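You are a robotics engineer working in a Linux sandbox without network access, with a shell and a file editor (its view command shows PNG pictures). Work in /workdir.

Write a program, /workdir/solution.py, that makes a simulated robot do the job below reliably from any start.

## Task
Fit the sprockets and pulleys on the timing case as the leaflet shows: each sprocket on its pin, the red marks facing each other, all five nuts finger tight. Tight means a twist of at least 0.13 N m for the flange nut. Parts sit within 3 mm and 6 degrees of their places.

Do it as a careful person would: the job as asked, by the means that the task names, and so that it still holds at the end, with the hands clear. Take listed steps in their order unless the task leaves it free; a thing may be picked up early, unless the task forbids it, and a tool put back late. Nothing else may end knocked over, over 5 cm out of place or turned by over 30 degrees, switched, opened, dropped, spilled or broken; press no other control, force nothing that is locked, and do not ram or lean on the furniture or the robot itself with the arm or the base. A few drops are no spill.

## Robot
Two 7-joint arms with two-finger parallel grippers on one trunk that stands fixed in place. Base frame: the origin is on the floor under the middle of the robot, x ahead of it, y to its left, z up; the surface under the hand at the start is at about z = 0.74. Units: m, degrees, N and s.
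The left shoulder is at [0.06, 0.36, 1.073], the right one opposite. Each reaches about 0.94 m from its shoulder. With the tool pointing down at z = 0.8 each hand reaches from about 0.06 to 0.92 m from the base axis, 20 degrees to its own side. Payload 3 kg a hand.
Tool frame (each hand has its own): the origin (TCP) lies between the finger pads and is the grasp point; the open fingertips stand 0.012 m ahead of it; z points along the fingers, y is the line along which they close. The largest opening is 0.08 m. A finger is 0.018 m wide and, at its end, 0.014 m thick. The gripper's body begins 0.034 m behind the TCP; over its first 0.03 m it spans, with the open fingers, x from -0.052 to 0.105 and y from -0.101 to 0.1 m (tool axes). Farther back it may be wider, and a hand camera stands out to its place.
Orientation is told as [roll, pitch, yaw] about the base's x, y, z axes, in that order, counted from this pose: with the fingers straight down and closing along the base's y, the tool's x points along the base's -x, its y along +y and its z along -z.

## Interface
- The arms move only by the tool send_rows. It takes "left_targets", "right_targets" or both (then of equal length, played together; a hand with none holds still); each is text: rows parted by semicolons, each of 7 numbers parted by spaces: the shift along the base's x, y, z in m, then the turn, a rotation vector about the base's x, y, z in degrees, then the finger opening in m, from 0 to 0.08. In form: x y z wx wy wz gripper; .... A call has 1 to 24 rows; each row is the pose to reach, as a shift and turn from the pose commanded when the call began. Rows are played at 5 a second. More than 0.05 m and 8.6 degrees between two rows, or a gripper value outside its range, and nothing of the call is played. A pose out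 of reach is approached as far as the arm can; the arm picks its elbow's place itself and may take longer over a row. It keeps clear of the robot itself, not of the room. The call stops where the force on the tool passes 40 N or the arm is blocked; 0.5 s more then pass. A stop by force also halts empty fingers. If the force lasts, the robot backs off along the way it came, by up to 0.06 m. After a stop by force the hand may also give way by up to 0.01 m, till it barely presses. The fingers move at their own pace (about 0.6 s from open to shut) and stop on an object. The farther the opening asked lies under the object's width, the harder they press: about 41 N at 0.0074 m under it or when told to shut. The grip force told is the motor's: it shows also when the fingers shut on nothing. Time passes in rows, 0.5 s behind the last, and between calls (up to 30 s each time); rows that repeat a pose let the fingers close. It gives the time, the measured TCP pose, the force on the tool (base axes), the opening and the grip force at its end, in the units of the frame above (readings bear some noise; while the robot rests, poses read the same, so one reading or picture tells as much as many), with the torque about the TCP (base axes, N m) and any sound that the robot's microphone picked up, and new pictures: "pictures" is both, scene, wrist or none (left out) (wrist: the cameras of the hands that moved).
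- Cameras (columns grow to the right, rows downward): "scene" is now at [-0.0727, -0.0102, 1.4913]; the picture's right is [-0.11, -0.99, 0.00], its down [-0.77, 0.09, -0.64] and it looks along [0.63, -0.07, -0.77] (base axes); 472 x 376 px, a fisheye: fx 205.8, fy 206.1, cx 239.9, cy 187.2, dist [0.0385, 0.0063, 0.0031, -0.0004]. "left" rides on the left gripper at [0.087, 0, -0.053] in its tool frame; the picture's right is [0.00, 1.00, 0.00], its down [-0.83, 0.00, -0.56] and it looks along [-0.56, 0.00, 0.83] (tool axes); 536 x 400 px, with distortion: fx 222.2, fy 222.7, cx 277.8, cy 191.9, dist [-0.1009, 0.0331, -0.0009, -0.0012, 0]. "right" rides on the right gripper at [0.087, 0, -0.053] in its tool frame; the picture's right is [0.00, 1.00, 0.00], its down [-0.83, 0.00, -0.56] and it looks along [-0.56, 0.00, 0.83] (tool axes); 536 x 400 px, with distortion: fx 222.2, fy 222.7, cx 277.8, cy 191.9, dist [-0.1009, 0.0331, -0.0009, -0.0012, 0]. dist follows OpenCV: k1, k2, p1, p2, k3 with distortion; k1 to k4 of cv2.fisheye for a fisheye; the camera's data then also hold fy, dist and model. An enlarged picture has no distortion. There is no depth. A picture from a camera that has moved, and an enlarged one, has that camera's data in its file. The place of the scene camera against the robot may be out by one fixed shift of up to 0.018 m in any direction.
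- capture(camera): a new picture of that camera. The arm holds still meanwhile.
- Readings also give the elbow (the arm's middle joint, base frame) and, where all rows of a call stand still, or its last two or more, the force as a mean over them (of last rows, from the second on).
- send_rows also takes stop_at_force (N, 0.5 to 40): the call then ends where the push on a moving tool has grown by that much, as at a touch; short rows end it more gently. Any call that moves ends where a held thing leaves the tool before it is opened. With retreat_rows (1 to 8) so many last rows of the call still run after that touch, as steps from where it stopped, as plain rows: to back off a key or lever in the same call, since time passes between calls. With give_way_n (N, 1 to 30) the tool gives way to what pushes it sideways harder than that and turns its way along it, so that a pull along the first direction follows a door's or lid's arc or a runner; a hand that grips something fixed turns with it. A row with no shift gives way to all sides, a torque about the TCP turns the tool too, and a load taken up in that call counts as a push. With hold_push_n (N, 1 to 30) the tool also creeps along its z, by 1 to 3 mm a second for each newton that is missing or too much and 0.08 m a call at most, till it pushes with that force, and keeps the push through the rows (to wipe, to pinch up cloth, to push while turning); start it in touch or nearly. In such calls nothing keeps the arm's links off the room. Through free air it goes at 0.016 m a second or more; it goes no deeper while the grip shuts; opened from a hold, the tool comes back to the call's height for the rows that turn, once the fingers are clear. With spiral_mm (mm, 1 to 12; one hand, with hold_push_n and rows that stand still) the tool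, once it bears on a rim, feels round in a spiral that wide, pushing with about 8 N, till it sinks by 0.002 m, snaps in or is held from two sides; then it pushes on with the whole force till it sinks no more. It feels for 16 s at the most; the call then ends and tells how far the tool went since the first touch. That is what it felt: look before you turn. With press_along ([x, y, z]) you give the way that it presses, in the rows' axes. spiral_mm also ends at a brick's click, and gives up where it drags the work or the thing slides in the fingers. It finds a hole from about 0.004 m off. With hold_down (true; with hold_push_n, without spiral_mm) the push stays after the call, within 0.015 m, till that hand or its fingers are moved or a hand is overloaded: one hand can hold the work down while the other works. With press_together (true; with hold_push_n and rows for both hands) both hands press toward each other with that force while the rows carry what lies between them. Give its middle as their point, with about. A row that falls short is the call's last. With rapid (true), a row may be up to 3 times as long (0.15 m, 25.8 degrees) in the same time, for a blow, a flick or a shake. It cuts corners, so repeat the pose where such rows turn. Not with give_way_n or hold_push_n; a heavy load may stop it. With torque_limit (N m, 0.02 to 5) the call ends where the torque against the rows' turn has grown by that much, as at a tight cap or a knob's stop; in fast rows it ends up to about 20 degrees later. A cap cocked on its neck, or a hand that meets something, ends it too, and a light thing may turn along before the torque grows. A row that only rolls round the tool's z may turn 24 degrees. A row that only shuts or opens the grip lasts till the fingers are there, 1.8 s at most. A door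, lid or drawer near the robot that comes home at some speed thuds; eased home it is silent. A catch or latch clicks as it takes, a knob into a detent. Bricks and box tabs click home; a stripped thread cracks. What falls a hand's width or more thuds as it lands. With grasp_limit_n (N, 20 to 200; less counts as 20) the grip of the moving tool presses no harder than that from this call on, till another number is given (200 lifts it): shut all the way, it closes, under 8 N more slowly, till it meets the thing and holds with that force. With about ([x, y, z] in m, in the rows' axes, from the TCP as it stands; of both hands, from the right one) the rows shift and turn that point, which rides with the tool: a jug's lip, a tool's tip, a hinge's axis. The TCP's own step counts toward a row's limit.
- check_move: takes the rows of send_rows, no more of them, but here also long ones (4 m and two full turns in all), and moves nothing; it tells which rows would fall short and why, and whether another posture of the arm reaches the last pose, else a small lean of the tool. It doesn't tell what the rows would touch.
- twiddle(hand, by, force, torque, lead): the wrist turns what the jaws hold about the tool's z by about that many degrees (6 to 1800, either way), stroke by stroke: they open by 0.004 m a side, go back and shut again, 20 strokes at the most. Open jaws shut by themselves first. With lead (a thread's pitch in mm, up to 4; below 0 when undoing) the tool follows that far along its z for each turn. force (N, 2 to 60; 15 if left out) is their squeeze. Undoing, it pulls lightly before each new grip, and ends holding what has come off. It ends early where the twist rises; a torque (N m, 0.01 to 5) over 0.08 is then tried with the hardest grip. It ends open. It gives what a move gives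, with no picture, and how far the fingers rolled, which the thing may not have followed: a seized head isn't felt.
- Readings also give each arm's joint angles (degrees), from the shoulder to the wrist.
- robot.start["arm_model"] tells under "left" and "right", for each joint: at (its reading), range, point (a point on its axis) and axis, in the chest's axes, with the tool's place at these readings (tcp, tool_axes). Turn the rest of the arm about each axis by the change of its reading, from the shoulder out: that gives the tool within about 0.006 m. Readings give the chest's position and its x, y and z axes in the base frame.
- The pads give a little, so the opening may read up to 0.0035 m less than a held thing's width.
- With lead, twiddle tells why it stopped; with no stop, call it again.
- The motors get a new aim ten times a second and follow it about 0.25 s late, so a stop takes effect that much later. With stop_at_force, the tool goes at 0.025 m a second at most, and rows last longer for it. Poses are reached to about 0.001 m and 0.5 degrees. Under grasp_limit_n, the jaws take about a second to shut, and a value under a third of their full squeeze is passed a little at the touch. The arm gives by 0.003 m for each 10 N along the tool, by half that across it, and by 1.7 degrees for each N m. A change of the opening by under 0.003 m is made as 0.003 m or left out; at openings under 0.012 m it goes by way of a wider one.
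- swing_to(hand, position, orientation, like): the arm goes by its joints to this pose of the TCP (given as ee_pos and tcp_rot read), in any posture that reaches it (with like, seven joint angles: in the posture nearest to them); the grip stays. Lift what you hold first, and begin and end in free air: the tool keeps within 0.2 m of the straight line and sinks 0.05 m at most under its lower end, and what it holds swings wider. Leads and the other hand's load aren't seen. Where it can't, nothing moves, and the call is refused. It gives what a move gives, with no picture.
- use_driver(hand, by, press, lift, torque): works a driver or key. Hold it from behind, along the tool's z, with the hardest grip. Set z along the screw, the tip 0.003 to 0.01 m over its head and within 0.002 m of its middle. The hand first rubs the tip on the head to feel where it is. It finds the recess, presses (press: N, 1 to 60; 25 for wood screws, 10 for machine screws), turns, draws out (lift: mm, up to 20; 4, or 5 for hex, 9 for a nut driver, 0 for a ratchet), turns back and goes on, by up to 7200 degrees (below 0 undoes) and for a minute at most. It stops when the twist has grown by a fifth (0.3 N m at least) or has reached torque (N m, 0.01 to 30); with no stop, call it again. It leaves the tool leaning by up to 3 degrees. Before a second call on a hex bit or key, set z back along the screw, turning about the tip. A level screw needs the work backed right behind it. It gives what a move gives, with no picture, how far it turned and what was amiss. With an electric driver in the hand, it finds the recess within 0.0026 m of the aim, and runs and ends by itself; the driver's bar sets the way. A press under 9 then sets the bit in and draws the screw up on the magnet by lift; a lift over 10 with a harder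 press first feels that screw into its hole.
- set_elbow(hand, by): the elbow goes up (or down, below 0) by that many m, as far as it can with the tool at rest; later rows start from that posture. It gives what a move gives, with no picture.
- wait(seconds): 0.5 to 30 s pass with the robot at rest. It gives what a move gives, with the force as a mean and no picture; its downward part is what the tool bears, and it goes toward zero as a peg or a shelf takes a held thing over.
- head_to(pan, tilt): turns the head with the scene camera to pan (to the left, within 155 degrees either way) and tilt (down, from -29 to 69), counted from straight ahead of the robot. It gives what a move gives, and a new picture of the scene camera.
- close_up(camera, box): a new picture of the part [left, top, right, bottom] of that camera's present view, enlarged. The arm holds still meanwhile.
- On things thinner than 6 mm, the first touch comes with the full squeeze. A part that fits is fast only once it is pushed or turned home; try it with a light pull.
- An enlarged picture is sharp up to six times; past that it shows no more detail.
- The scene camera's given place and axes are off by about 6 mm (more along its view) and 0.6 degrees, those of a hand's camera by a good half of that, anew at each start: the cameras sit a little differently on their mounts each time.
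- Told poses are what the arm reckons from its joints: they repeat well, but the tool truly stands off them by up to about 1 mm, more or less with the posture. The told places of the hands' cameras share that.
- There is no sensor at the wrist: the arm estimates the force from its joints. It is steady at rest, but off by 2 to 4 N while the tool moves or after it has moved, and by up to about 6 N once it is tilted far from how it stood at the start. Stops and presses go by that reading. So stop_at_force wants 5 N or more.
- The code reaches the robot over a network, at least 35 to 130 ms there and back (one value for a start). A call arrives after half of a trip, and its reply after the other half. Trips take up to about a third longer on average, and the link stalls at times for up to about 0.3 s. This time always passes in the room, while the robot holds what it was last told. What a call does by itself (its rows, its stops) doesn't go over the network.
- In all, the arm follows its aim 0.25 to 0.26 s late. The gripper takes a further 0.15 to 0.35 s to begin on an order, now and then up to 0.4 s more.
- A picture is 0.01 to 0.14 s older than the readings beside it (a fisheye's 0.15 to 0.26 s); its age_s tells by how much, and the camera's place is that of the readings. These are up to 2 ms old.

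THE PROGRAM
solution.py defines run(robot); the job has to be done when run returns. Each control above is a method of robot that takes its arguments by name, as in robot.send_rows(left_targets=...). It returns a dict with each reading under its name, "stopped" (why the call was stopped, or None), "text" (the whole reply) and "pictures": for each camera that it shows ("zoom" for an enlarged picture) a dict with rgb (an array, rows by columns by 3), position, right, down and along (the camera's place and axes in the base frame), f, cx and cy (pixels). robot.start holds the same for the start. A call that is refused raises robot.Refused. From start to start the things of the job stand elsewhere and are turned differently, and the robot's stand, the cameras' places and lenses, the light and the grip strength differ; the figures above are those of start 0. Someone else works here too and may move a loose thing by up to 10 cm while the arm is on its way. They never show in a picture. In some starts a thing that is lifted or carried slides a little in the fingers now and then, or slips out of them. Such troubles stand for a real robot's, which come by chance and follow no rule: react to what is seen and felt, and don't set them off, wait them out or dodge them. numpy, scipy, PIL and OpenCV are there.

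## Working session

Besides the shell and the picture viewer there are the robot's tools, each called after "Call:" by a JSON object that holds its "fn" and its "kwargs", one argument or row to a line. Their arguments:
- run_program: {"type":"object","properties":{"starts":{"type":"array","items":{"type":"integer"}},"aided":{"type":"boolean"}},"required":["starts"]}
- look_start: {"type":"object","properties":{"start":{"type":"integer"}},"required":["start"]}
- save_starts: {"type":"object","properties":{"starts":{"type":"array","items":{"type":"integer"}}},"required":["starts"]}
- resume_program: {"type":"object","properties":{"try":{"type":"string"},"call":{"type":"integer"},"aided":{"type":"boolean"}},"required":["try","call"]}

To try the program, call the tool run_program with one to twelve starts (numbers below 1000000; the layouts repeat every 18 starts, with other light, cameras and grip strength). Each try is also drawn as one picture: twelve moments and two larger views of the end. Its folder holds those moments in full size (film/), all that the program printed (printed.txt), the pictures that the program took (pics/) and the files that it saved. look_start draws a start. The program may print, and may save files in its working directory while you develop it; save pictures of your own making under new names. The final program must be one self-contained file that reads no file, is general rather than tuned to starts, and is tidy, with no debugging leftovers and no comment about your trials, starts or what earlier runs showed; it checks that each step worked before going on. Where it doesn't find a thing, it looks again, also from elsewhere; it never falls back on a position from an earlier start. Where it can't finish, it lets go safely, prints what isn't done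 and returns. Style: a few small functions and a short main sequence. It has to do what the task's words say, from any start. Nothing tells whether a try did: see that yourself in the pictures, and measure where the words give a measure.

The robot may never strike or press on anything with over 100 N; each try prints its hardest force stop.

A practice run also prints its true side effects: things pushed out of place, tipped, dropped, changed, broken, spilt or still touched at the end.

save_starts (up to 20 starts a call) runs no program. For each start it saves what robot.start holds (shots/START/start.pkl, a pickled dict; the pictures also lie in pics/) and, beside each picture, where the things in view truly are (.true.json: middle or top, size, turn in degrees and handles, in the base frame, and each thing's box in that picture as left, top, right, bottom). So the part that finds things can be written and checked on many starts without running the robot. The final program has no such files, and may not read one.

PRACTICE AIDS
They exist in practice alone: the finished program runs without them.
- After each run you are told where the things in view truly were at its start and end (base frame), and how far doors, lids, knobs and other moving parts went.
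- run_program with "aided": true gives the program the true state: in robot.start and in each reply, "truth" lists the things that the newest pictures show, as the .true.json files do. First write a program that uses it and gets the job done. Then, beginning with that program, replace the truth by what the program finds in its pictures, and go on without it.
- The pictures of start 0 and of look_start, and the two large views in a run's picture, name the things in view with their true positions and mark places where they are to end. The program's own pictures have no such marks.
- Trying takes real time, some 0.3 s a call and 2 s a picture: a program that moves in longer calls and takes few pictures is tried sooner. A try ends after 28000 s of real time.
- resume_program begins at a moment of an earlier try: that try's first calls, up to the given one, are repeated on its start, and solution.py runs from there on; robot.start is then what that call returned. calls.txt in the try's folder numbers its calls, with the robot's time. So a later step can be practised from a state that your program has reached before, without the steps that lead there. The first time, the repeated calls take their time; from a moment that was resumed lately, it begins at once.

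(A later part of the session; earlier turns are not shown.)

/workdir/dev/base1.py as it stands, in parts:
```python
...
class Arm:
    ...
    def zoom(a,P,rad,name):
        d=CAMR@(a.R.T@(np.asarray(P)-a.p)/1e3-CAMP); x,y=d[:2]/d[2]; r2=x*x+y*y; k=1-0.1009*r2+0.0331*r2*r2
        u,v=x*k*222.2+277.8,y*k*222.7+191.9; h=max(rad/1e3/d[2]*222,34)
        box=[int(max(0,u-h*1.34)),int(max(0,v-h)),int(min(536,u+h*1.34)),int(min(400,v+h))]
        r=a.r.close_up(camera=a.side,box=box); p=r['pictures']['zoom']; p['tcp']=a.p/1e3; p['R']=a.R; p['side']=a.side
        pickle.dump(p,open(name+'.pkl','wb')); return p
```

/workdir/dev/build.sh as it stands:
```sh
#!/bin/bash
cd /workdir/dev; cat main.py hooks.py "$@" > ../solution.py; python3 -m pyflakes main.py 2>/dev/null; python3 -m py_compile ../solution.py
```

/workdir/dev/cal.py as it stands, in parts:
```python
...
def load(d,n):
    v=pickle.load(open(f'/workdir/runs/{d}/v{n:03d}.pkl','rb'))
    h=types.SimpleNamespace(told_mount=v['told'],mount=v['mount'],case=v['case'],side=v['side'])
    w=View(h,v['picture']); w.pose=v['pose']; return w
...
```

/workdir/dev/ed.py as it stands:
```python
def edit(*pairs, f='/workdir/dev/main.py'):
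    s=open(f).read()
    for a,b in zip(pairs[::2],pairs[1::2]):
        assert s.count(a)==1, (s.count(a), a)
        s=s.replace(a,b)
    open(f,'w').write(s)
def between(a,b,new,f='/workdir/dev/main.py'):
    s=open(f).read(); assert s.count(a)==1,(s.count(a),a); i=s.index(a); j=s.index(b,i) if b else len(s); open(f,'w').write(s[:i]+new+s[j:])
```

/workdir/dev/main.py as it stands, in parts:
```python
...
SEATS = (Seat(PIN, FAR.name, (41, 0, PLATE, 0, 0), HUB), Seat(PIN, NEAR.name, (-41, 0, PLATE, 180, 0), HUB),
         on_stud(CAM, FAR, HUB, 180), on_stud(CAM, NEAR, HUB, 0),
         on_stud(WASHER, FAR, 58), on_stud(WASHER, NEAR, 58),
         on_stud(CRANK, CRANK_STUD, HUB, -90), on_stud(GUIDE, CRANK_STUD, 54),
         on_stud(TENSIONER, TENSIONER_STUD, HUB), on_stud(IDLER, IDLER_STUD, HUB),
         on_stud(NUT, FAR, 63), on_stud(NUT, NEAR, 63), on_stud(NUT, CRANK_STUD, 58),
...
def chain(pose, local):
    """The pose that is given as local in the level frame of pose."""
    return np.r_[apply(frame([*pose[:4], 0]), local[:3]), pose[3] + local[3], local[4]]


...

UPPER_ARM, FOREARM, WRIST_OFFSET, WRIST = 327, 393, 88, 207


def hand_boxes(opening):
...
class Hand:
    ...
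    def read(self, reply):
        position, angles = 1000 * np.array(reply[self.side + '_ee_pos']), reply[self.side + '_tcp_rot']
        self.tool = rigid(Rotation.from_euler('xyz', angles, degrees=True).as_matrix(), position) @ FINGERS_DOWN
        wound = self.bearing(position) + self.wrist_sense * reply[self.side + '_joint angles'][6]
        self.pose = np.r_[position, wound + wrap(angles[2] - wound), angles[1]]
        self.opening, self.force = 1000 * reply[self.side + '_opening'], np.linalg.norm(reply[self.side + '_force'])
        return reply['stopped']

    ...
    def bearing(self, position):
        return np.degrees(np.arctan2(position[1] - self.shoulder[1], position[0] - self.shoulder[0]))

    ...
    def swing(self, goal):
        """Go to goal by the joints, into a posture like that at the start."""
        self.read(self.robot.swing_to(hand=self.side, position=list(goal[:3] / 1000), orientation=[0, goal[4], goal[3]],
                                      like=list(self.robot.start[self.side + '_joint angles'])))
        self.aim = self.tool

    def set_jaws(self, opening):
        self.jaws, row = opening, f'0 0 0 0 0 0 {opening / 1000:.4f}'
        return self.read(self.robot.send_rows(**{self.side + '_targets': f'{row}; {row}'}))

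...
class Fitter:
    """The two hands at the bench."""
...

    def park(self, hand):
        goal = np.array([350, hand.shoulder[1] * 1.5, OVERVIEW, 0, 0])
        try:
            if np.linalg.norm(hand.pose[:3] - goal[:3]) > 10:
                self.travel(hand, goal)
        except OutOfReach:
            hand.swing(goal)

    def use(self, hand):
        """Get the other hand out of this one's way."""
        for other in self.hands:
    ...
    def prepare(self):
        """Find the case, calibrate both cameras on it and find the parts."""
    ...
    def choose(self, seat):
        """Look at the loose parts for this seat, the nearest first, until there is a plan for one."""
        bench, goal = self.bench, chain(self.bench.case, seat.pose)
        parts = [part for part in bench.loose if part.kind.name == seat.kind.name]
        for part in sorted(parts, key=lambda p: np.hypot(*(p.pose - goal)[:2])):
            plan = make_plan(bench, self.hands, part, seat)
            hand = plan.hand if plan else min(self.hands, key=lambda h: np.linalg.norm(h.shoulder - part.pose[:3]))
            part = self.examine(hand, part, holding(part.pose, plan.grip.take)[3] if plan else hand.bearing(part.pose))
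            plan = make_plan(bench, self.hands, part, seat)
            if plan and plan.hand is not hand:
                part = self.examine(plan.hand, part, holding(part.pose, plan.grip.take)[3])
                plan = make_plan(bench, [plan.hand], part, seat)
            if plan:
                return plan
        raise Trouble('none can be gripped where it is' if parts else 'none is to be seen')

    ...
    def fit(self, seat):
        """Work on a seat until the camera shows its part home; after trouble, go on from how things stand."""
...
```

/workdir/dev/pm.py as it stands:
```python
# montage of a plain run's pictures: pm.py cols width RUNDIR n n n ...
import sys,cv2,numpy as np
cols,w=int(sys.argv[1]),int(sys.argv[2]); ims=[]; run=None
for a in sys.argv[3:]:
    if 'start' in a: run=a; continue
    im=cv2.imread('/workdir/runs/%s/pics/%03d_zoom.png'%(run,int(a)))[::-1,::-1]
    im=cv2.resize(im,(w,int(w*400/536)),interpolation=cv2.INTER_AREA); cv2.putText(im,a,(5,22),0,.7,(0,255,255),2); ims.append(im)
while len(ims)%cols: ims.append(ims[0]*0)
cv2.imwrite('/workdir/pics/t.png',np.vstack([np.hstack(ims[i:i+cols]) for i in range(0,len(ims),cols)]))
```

View /workdir/pics/t.png

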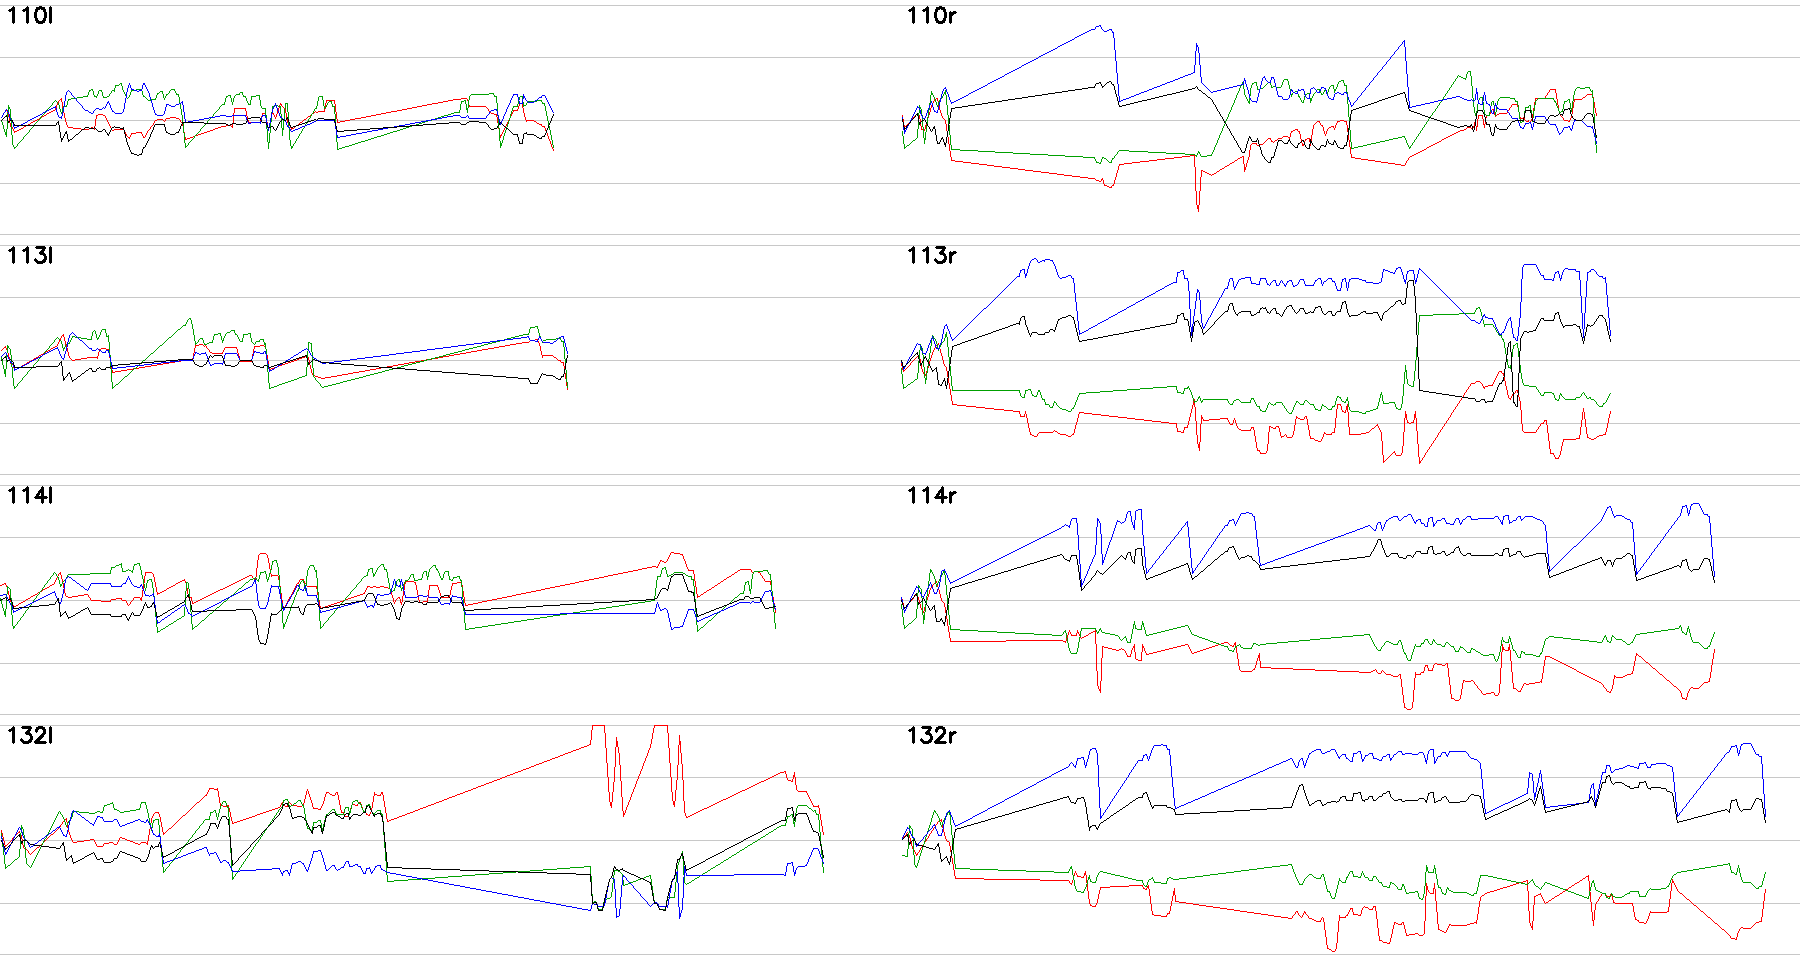

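```bash
cd /workdir/dev; cat > e1.py <<'E'
from ed import *
edit('''        wound = self.bearing(position) + self.wrist_sense * reply[self.side + '_joint angles'][6]
''','''        self.joints = reply[self.side + '_joint angles']
        wound = self.bearing(position) + self.wrist_sense * self.joints[6]
''',
'''    def set_jaws(self, opening):
''','''    def raise_elbow(self):
        """Undo the sideways drift of the elbow, which would wind the shoulder up to its stops."""
        self.read(self.robot.set_elbow(hand=self.side, by=0.3))
        self.aim = self.tool

    def set_jaws(self, opening):
''',
'''        except OutOfReach:
            hand.swing(goal)
''','''        except OutOfReach:
            hand.swing(goal)
        if abs(hand.joints[4]) > 5:
            hand.raise_elbow()
''',
'''        bench, goal = self.bench, chain(self.bench.case, seat.pose)
''','''        if abs(self.busy.joints[2]) > 70:
            self.park(self.busy)
        bench, goal = self.bench, chain(self.bench.case, seat.pose)
''')
E
python3 e1.py; cat > exp2.py <<'E'


def experiment(robot):
    fitter = Fitter(robot); fitter.prepare()
    for seat in SEATS[:4]: fitter.fit(seat)
E
./build.sh exp2.py; grep -n "does not go on" -B16 ../runs/036_start113/log.txt | cut -c1-300; grep -n "get hold" -B16 ../runs/036_start114/log.txt | cut -c1-300
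```

```text
562-  658.5   996 c361       send r 2 [ 618.2 -505.6  756.4] [0.0, 0.0, -36.3] F [1.3, 1.4, 0.7] T -0.13 g16.5 J-141,-58,126,114,68,48,-19   
563-  658.5   996 c361        truth flange nut [ 619. -506.  747.] -67.0 tilt 0
564-  660.3   999 c362       send r 6 [ 618.1 -505.5  864.4] [0.0, 0.1, -36.3] F [-1.7, -0.6, 0.9] T -0.19 g16.2 J-133,-48,114,118,56,54,-14   
565-  660.3   999 c362        truth flange nut [ 619. -506.  850.] -66.0 tilt 1
566-  663.7  1005 c363       send r 14 [674.7 -66.  864.6] [-0.1, -0.1, 20.2] F [-1.3, -0.5, 1.2] T -0.22 g16.2 J-113,-53,128,93,47,58,-20   
567-  663.7  1005 c363        truth flange nut [676. -65. 851.] -10.0 tilt 1
568-  663.7  1006 c364        truth flange nut [676. -66. 851.] -10.0 tilt 1
569-  663.7  1006 c364    align v073 in_hand 3 [   3.13   -0.11   17.63 -149.84   -0.26] d [ 3.13 -0.11  0.98  0.16 -0.26] share 0.21
570-  663.7  1006 c364    align v073 in_hand 3 [  -0.05   -0.12   20.72 -149.62   -0.01] d [-0.05 -0.12  0.07  0.38 -0.01] share 0.26
571-  663.7  1006 c364    align v073 in_hand 3 [  -2.8    -0.28   23.89 -149.48    0.97] d [-2.8  -0.28 -0.76  0.52  0.97] share 0.31
572-  665.6  1009 c365       send r 5 [675.3 -67.3 824. ] [0.0, -0.1, 20.1] F [0.1, -1.4, 1.6] T -0.15 g16.1 J-114,-56,131,92,50,56,-21   
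573-  665.6  1009 c365        truth flange nut [676. -67. 810.] -10.0 tilt 0
574-  667.1  1011 c366       send r 4 [675.3 -67.3 824. ] [-0.1, -0.1, 20.1] F [0.2, -1.4, 1.6] T -0.15 g16.1 J-114,-56,131,92,50,56,-21   
575-  668.5  1013 c367       send r 4 [675.3 -67.3 824.1] [-0.1, -0.1, 20.0] F [0.4, -3.2, 0.7] T -0.13 g16.1 J-114,-56,130,92,50,56,-21   
576-  669.7  1015 c368       send r 3 [675.3 -67.3 824. ] [-0.2, -0.1, 20.1] F [-2.2, -2.3, 3.2] T -0.16 g16.1 J-114,-56,130,92,50,56,-21 {'stop_at_force': 8} STOP stopped in row 2 (right hand): touch 
577-  675.1  1024 c369       send r 2 [675.3 -67.3 823.9] [0.2, -0.5, 20.3] F [-0.9, 0.6, 2.6] T -0.13 g16.1 J-114,-56,130,93,51,55,-22 {'hold_push_n': 8, 'spiral_mm': 3} STOP stopped in row 2 (right hand): it sank and bears again, or is held from two sides ['the right tool went since the first touc
578:  675.1  1024 c369  TROUBLE in attempt it does not go on
68-  150.5   273 c73        send l 2 [405.3  -5.7 753.9] [0.2, 0.0, 49.8] F [1.5, 1.2, -3.0] T 0.09 g22.7 J40,30,6,134,-9,17,103   
69-  150.5   273 c73         truth drive pin [409.  -1. 744.] -131.0 tilt 90
70-  151.9   275 c74        send l 2 [405.3  -5.7 753.9] [0.2, 0.0, 49.8] F [1.6, 1.0, -3.1] T 0.1 g29.8 J40,30,6,134,-9,17,103   
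71-  153.7   277 c75        send l 6 [404.5  -5.4 864.4] [0.2, 0.1, 49.9] F [1.3, 1.0, -1.5] T -0.3 g29.8 J37,13,9,137,-4,30,99   
72-  157.4   282 c76        send l 15 [ 349.3  540.2 1089. ] [-0.3, 0.4, -0.2] F [1.3, -1.6, -0.3] T -0.11 g29.8 J8,-46,-34,150,-25,73,-10   
73-  161.5   287 c77        send r 18 [409.3  -0.1 865.1] [-0.3, 0.3, -40.3] F [1.9, 0.8, 0.7] T -0.06 g80.0 J-58,-51,104,132,65,57,44   
74-  165.2   294 c79        send r 12 [409.6  -0.2 865. ] [-0.2, 0.2, 19.9] F [1.3, 0.1, 1.0] T 0.09 g80.0 J-60,-43,108,132,58,50,-13   
75-  165.2   295 c80     seen v024 drive 90 [408.91   0.08 740.1  139.94   0.  ] d [-0.49 -0.54  0.  ] share 0.82 {'0@740': 0.37, '90@740': 0.82}
76-  165.2   296 c80     seen v024,v025 drive 90 [409.07  -0.04 740.1  139.98   0.  ] d [-0.26 -0.2   0.  ] share 0.79 {'0@740': 0.19, '90@740': 0.79}
77-  165.2   296 c80   LOCATE True
78-  165.2   296 c80   CHOOSE drive pin->far cam lie 90 [409.07  -0.04 740.1  139.98   0.  ] right (8, 7) take [  -7.29    0.     15.72 -180.    -31.  ] put [10.89 20.48 53.  ] goal [ 430.   -140.    740.34  240.      0.  ] direct False
79-  169.3   301 c81        send r 10 [403.6   4.5 865.5] [0.1, -30.8, -40.4] F [0.5, -0.9, 0.7] T -0.01 g15.0 J-44,-72,103,132,55,50,63   
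80-  171.0   303 c82        send r 6 [403.2   4.5 768. ] [0.0, -30.7, -40.2] F [1.5, -0.5, 1.3] T -0.06 g15.0 J-50,-76,115,128,63,43,64   
81-  171.0   303 c82         truth drive pin [463.  76. 744.] -130.0 tilt 90
82-  172.6   306 c83        send r 5 [403.4   4.1 756. ] [0.0, -30.7, -40.2] F [0.5, 0.2, 1.9] T -0.04 g15.0 J-51,-77,117,127,64,42,64 {'stop_at_force': 10}  
83-  173.9   308 c84        send r 2 [403.4   4.1 756. ] [0.0, -30.7, -40.2] F [0.5, 0.3, 2.0] T -0.04 g0.0 J-51,-77,117,127,64,42,64   
84:  173.9   308 c84   TROUBLE in attempt the fingers did not get hold of it
```

Call:
{"fn": "run_program", "kwargs": {
  "starts": [113],
  "aided": true
}}

```text
start 113: the program ran to its end; ended at 212 s after 121 calls; force stops 0; side effects: none; picture: runs/037_start113/film.png
truly, at the start (base frame, m): drive pin middle [0.447, 0.073, 0.752], turned 99.0 degrees; cam sprocket middle [0.529, 0.22, 0.755], turned -13.0 degrees; sprocket washer middle [0.668, 0.382, 0.756], turned -101.0 degrees; drive pin middle [0.655, 0.166, 0.752], turned -2.0 degrees; cam sprocket middle [0.809, 0.388, 0.755], turned 31.0 degrees; sprocket washer middle [0.657, 0.327, 0.756], turned -101.0 degrees; crank sprocket middle [0.544, -0.201, 0.753], turned -141.0 degrees; belt guide middle [0.706, -0.422, 0.756], turned -118.0 degrees; idler pulley middle [0.673, -0.283, 0.753], turned -6.0 degrees; tensioner pulley middle [0.682, -0.198, 0.753], turned 173.0 degrees; flange nut middle [0.454, -0.124, 0.746], turned 50.0 degrees; flange nut middle [0.415, -0.373, 0.746], turned 95.0 degrees; flange nut middle [0.619, -0.507, 0.746], turned -67.0 degrees; flange nut middle [0.806, -0.336, 0.746], turned -175.0 degrees; flange nut middle [0.807, -0.24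, 0.746], turned -111.0 degrees; pin rack middle [0.55, 0.345, 0.748], turned -90.0 degrees
truly, at the end (base frame, m): cam sprocket middle [0.667, 0.063, 0.783], turned -179.0 degrees; sprocket washer middle [0.668, 0.382, 0.756], turned -101.0 degrees; drive pin middle [0.651, 0.063, 0.768], turned 15.0 degrees; cam sprocket middle [0.553, 0.063, 0.783], turned -1.0 degrees; sprocket washer middle [0.657, 0.327, 0.756], turned -101.0 degrees; crank sprocket middle [0.544, -0.201, 0.753], turned -141.0 degrees; belt guide middle [0.706, -0.422, 0.756], turned -118.0 degrees; idler pulley middle [0.673, -0.283, 0.753], turned -6.0 degrees; tensioner pulley middle [0.682, -0.198, 0.753], turned 173.0 degrees; flange nut middle [0.454, -0.124, 0.746], turned 50.0 degrees; flange nut middle [0.415, -0.373, 0.746], turned 95.0 degrees; flange nut middle [0.619, -0.507, 0.746], turned -67.0 degrees; flange nut middle [0.806, -0.336, 0.746], turned -175.0 degrees; flange nut middle [0.807, -0.24, 0.746], turned -111.0 degrees; pin rack middle [0.55, 0.345, 0.748], turned -90.0 degrees; timing leaflet middle [0.871, 0.02, 0.873], turned -92.0 degrees
```

```bash
cd /workdir; grep -v truth runs/037_start113/log.txt | grep -B1 -A2 "set_" | cut -c1-250; grep -v truth runs/037_start113/log.txt | grep -o "send . .* J[-0-9,]*" | awk '{print $2,$NF}' | tr '\n' ' ' | cut -c1-4000; cat dev/ov.py; python3 dev/ov.py 2 0.7 036:113:72,73
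```

```text
    3.6     4 c3         send r 6 [ 349.6 -539.6 1089.7] [0.1, -0.1, 0.0] F [-0.5, -0.2, 1.5] T -0.22 g80.0 J-16,-40,-14,152,-10,68,-23   
    4.6     5 c4         set_ r 1 [ 349.7 -539.8 1089.8] [0.0, 0.0, 0.0] F [-0.6, 0.2, 1.5] T -0.26 g80.0 J-16,-40,-14,151,-10,68,-23 {'hand': 'right', 'by': 0.3}  ['right hand out of reach, approached as far as the arm can: row 1']
    6.4     6 c5         send l 6 [ 419.4  144.9 1089.8] [0.0, 0.1, 0.1] F [1.1, -1.5, 2.2] T 0.04 g80.0 J19,-24,11,140,5,64,27   
    8.8    10 c7         send l 8 [ 690.   145.2 1089.5] [-0.1, 0.2, 0.0] F [-1.3, 2.6, -0.8] T -0.02 g80.0 J13,21,7,88,-2,72,20   
--
   15.7    19 c13        send l 3 [ 349.6  540.1 1089.7] [-0.1, 0.0, 0.0] F [0.9, 0.0, -0.5] T -0.09 g80.0 J-15,-40,-15,151,-10,68,-23   
   16.9    20 c14        set_ l 1 [ 349.8  540.  1089.6] [-0.1, 0.1, 0.0] F [-0.1, -1.7, 0.3] T -0.05 g80.0 J-31,-38,-1,152,-1,67,-31 {'hand': 'left', 'by': 0.3}  ['left hand out of reach, approached as far as the arm can: row 1']
   20.0    24 c15        send r 12 [ 420.7 -144.7 1089.9] [-0.1, 0.1, 0.0] F [-1.8, 1.3, 0.0] T -0.16 g80.0 J5,-25,24,140,11,64,22   
   22.5    28 c17        send r 8 [ 690.1 -144.6 1090.5] [0.0, 0.0, 0.0] F [-0.3, -0.3, 2.9] T -0.16 g80.0 J1,22,21,88,-8,72,24   
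--
   56.4    86 c35        send r 18 [ 349.7 -539.9 1090.2] [0.1, -0.2, 0.2] F [1.1, 1.6, 2.0] T -0.24 g80.0 J-64,-44,28,151,21,71,-51   
   57.7    88 c36        set_ r 1 [ 350.2 -540.  1089.9] [0.0, -0.1, -0.3] F [-0.1, 0.6, 0.4] T -0.13 g80.0 J-49,-40,16,151,11,68,-41 {'hand': 'right', 'by': 0.3}  ['right hand out of reach, approached as far as the arm can: row 1']
   62.0    94 c37        send l 18 [556.   -1.7 940.3] [0.0, 20.0, -36.0] F [-0.7, -0.8, -1.5] T 0.04 g80.0 J9,36,33,91,-17,80,11   
   65.7   100 c39        send l 15 [556.4  -1.4 875.2] [0.1, 0.0, 48.9] F [-0.7, -1.6, 1.8] T 0.0 g80.0 J19,27,18,113,-12,41,93   
--
   76.6   131 c48   FIND_PARTS cam s(527,219) cam s(805,387) idler(672,-283) tensi(681,-197) belt (705,-421) sproc(667,382) sproc(656,327) crank(540,-202) flang(454,-123) flang(413,-370) flang(802,-332) flang(613,-505) flang(803,-237) drive(651,167) 
   90.6   146 c49        set_ r 1 [ 350.2 -539.7 1090.1] [0.0, -0.1, -0.3] F [0.4, -0.7, 0.9] T -0.24 g80.0 J-33,-39,1,152,1,67,-32 {'hand': 'right', 'by': 0.3}  ['right hand out of reach, approached as far as the arm can: row 1']
   94.9   152 c50        send l 18 [651.8 167.1 865.4] [-0.1, -0.1, -20.0] F [-2.4, -1.3, 1.4] T 0.0 g80.0 J-11,33,31,110,-24,43,13   
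   94.9   153 c51     seen v020 drive 0 [654.91 164.5  741.1   -0.01   0.  ] d [ 3.59 -2.34  0.  ] share 0.82 {'0@740': 0.82, '90@740': 0.31}
l J13,4,5,111,-0,65,18 r J-5,-12,-1,129,-0,63,-5 r J-16,-40,-14,152,-10,68,-23 l J19,-24,11,140,5,64,27 l J13,21,7,88,-2,72,20 l J-5,15,-3,96,1,69,-8 l J-8,-33,-5,148,-3,65,-11 l J-15,-40,-15,151,-10,68,-23 r J5,-25,24,140,11,64,22 r J1,22,21,88,-8,72,24 r J-17,15,11,96,-3,69,-6 r J-22,-33,8,148,5,65,-17 r J9,35,33,91,-17,80,11 r J21,27,16,113,-11,41,92 r J23,14,15,126,-35,30,69 r J8,24,25,129,-38,12,29 r J-9,28,48,111,-26,52,-28 r J-12,39,51,111,-40,50,-69 r J-64,-44,28,151,21,71,-51 l J9,36,33,91,-17,80,11 l J19,27,18,113,-12,41,93 l J22,14,17,125,-36,30,70 l J7,24,26,128,-39,12,30 l J-9,29,49,111,-27,52,-27 l J-12,40,52,111,-41,50,-69 l J-11,33,31,110,-24,43,13 l J-11,33,31,110,-24,43,14 l J-7,42,25,108,-29,36,17 l J-7,42,25,108,-29,36,17 l J-7,42,25,108,-29,36,17 l J-6,44,24,108,-30,35,17 l J-6,44,24,108,-30,35,17 l J-11,33,31,110,-24,43,14 l J3,37,27,102,-22,47,41 l J6,44,23,101,-25,41,42 l J6,44,23,100,-25,41,42 l J6,46,22,100,-25,39,43 l J6,46,22,100,-25,39,43 l J6,46,22,100,-25,39,43 l J3,37,27,102,-22,46,41 l J3,37,27,101,-22,47,40 l J-32,-39,0,152,0,67,-32 r J12,28,37,120,-26,40,16 r J11,28,37,120,-26,40,13 r J16,38,31,118,-35,33,18 r J18,41,29,117,-37,32,19 r J18,41,29,117,-37,32,19 r J11,28,38,120,-27,40,13 r J-4,51,53,98,-48,57,-113 r J-1,56,48,96,-52,52,-112 r J-0,58,47,96,-53,51,-112 r J-0,58,47,96,-53,51,-112 r J-0,58,47,96,-53,51,-112 r J-5,51,53,98,-48,57,-114 r J-5,50,53,98,-48,57,-114 r J20,61,49,73,-47,66,-109 r J20,62,49,72,-46,66,-97 r J22,68,45,70,-49,60,-96 r J23,70,44,69,-49,59,-96 r J23,70,44,69,-49,59,-96 r J20,62,49,72,-46,66,-97 r J17,51,27,77,-25,58,27 r J18,50,23,77,-21,57,44 r J19,53,23,76,-21,56,44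 r J20,58,21,74,-22,52,44 r J20,57,21,75,-22,52,44 r J20,58,21,74,-22,52,44 r J19,50,22,76,-20,57,42 r J19,50,22,76,-20,57,42 r J-27,-39,-4,152,-3,67,-30 l J-10,50,12,75,-11,56,3 l J-10,50,11,74,-10,57,6 l J-10,58,12,72,-13,51,8 l J-10,58,12,72,-13,51,8 l J-10,58,12,72,-13,52,8 l J-10,60,11,71,-13,50,8 l J-10,60,11,71,-13,50,8 l J-10,50,12,74,-12,57,7 l J5,25,27,122,-18,37,14 l J6,27,25,122,-20,35,16 l J8,33,22,120,-24,30,19 l J8,33,22,120,-24,30,18 l J8,33,22,120,-24,30,18 l J5,25,26,122,-18,37,14 l J5,25,26,122,-18,37,15 
import sys,cv2,numpy as np
# usage: ov.py cols scale run_start:n ...
cols=int(sys.argv[1]); sc=float(sys.argv[2]); ims=[]
for a in sys.argv[3:]:
    r,s,ns=a.split(':')
    for n in ns.split(','):
        im=cv2.imread('/workdir/runs/%s_start%s/o%03d.jpg'%(r,s,int(n))); im=cv2.resize(im,(int(1072*sc),int(800*sc)),interpolation=cv2.INTER_AREA)
        cv2.putText(im,s+':'+n,(5,25),0,0.8,(0,255,255),2); ims.append(im)
while len(ims)%cols: ims.append(ims[0]*0)
cv2.imwrite('/workdir/pics/t.png',np.vstack([np.hstack(ims[i:i+cols]) for i in range(0,len(ims),cols)]))
```

View /workdir/pics/t.png

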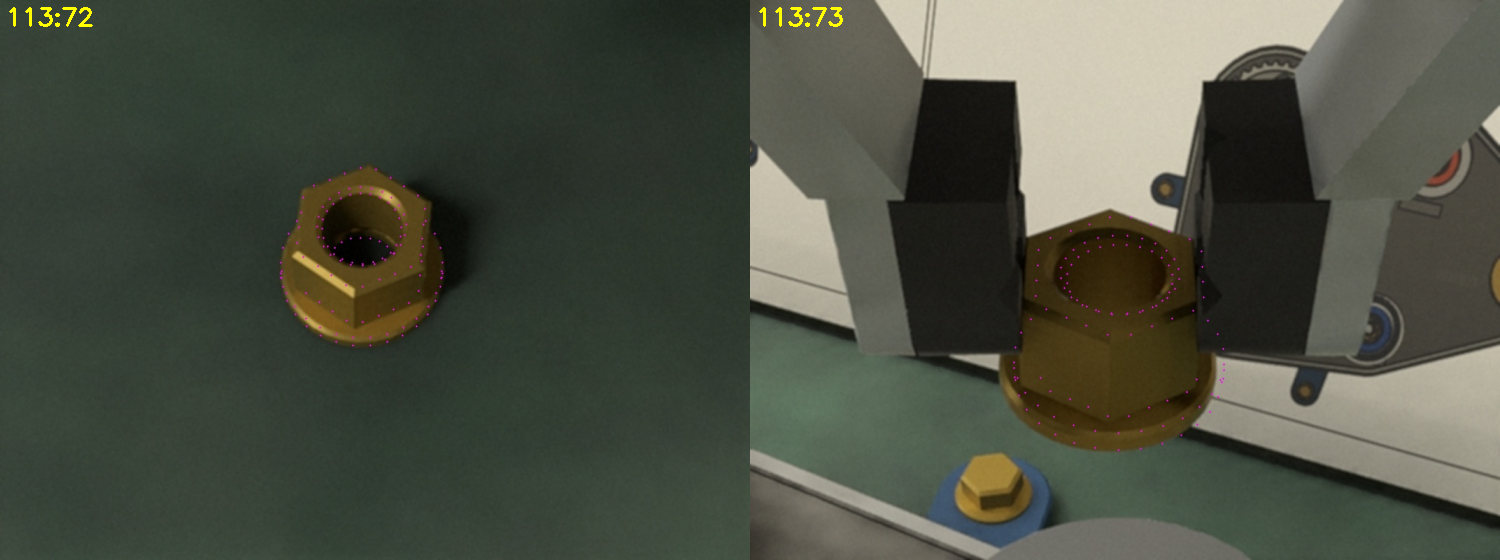

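```bash
cd /workdir/dev; cat > e1.py <<'E'
from ed import *
between('''    def raise_elbow(self):''','''    def set_jaws(self''','')
edit('''        if abs(hand.joints[4]) > 5:
            hand.raise_elbow()
''','''        if abs(hand.joints[2]) > 10:
            with suppress(self.robot.Refused):
                hand.swing(goal)
''',
'''    def park(self, hand):
''','''    def park(self, hand):
        """Take a hand out of the way, and undo the drift of its elbow, which winds the shoulder up to its stops."""
''',
'''        """Go to goal by the joints, into a posture like that at the start."""
        self.read(self.robot.swing_to(hand=self.side, position=list(goal[:3] / 1000), orientation=[0, goal[4], goal[3]],
                                      like=list(self.robot.start[self.side + '_joint angles'])))
''','''        """Go to goal by the joints, into a posture with the elbow straight up."""
        self.read(self.robot.swing_to(hand=self.side, position=list(goal[:3] / 1000), orientation=[0, goal[4], goal[3]],
                                      like=ELBOW_UP))
''',
'''UPPER_ARM, FOREARM, WRIST_OFFSET, WRIST = 327, 393, 88, 207
''','''UPPER_ARM, FOREARM, WRIST_OFFSET, WRIST = 327, 393, 88, 207
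ELBOW_UP = [-32, -39, 0, 152, 0, 67, -32]  # the joint angles of a parked arm
''')
E
python3 e1.py; cd ..; python3 - <<'E'
import json,glob
for f in sorted(glob.glob('/workdir/runs/031_start137/pics/*zoom.json'))[55:110]:
    c=json.load(open(f))
    if c['position'][2]<1.1: print(f[-13:-10],c['position'],c['along'],c['f'])
E
grep -v send_rows runs/031_start137/calls.txt | sed -n 70,125p | tr '\n' '|'
```

```text
350 [0.4972, 0.0947, 0.9182] [0.3597, 0.429, -0.8286] 745.6
404 [0.5332, 0.077, 0.9183] [0.127, 0.5484, -0.8266] 761.0
406 [0.4686, -0.3276, 0.9181] [0.4848, 0.2847, -0.827] 1056.7
413 [0.5342, -0.107, 0.918] [0.4894, 0.2814, -0.8254] 738.7
473 [0.5233, -0.0557, 0.9185] [0.5619, -0.0511, -0.8257] 784.1
475 [0.8262, -0.318, 0.8856] [0.4346, 0.6843, -0.5855] 1083.0
505 [0.7745, -0.3094, 0.8595] [0.6981, 0.6208, -0.3569] 1080.5
507 [0.6711, -0.3909, 0.9191] [0.4847, 0.2803, -0.8285] 1056.7
515 [0.4778, -0.0111, 0.918] [0.4316, 0.3642, -0.8253] 739.2
572 [0.4692, 0.0013, 0.9178] [0.4915, 0.2809, -0.8243] 798.5
574 [0.7785, -0.3068, 0.8592] [0.6954, 0.6238, -0.3566] 1080.5
598 [0.7732, -0.3098, 0.8584] [0.6999, 0.6197, -0.3551] 1080.5
622 [0.7739, -0.3102, 0.859] [0.7, 0.6193, -0.3559] 1080.5
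646 [0.7775, -0.3063, 0.8589] [0.6979, 0.6214, -0.3561] 1080.5
670 [0.7734, -0.3084, 0.8585] [0.7011, 0.6188, -0.3544] 1080.5
427 1089.8 s close_up|439 1113.7 s close_up|441 1116.1 s close_up|443 1118.8 s close_up|445 1121.3 s close_up|448 1125.8 s close_up|450 1128.3 s close_up|452 1131.0 s close_up|454 1133.2 s close_up|456 1152.7 s close_up|458 1169.1 s close_up|465 1181.9 s close_up|469 1239.2 s twiddle|487 1307.5 s twiddle|506 1374.3 s twiddle|519 1389.4 s close_up|521 1404.8 s close_up|527 1427.1 s close_up|529 1429.4 s close_up|531 1432.0 s close_up|533 1434.3 s close_up|536 1438.5 s close_up|538 1440.8 s close_up|540 1443.5 s close_up|542 1445.8 s close_up|544 1465.6 s close_up|550 1488.0 s close_up|552 1490.3 s close_up|554 1492.8 s close_up|556 1495.2 s close_up|559 1500.3 s close_up|561 1502.6 s close_up|563 1505.2 s close_up|565 1507.5 s close_up|568 1526.5 s close_up|574 1547.8 s close_up|576 1550.2 s close_up|578 1552.9 s close_up|580 1555.2 s close_up|583 1562.2 s close_up|585 1564.7 s close_up|587 1567.9 s close_up|589 1570.2 s close_up|591 1587.0 s close_up|597 1608.4 s close_up|599 1610.8 s close_up|601 1613.3 s close_up|603 1615.7 s close_up|606 1620.6 s close_up|608 1622.9 s close_up|610 1625.4 s close_up|612 1627.8 s close_up|614 1646.6 s close_up|620 1670.7 s close_up|622 1673.0 s close_up|624 1675.7 s close_up|
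```

```bash
cd /workdir; python3 dev/pm.py 3 536 031_start137 475 505 574; sed -n 424,440p runs/031_start137/calls.txt | tr '\n' '|'; cat dev/margin2.py; python3 - <<'E'
import json
for q in json.load(open('/workdir/shots/137/pics/000_scene.true.json')):
    if 'nut' in q['name'] or 'leaf' in q['name']: print({k:v for k,v in q.items() if k not in('box',)})
E
```

```text
424 1082.6 s send_rows|425 1082.8 s close_up|426 1089.7 s send_rows|427 1089.8 s close_up|428 1094.7 s send_rows|429 1096.5 s send_rows|430 1097.9 s send_rows|431 1099.3 s send_rows|432 1100.9 s send_rows|433 1102.3 s send_rows|434 1103.3 s send_rows|435 1104.5 s send_rows|436 1106.3 s send_rows|437 1110.6 s send_rows|438 1113.6 s send_rows|439 1113.7 s close_up|440 1116.0 s send_rows|import sys,pickle,types,time; from surv import *
np.set_printoptions(precision=0,suppress=True,linewidth=250)
B,G=list(surveys('029_start29'))[-1]
start=pickle.load(open('/workdir/shots/29/start.pkl','rb')); robot=types.SimpleNamespace(start=start)
h=Hand(robot,'right')
C=[Chart(v) for v in G]; B.map_furniture(C); B.fitted=list(SEATS[:14])
p=Part(NUT,np.array([908.,-188,738.5,0,0])); B.loose=[p]; ob=B.obstacles(p)
yaws=range(30,125,5); print(' '*22,*['%7d'%y for y in yaws])
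for aside in (0,27):
 for tips in (4.5,7.5):
  for tilt in (-4,-12,-22,-28,-32,-36,-40,-45):
    row=[]
    for yaw in yaws:
        at=holding(p.pose,finger_grasp(tips,tilt,-4,aside)+(0,0,0,yaw,0))
        row.append('%3d/%-3d'%(h.slack(at),min(clearance(at,26+2*a,ob) for a in {0,aside})))
    print('%3d %4.1f %4d low %5.1f'%(aside,tips,tilt,lowest_point(at)-B.case[2]),*row)Traceback (most recent call last):
  File "<stdin>", line 3, in <module>
TypeError: string indices must be integers, not 'str'
```

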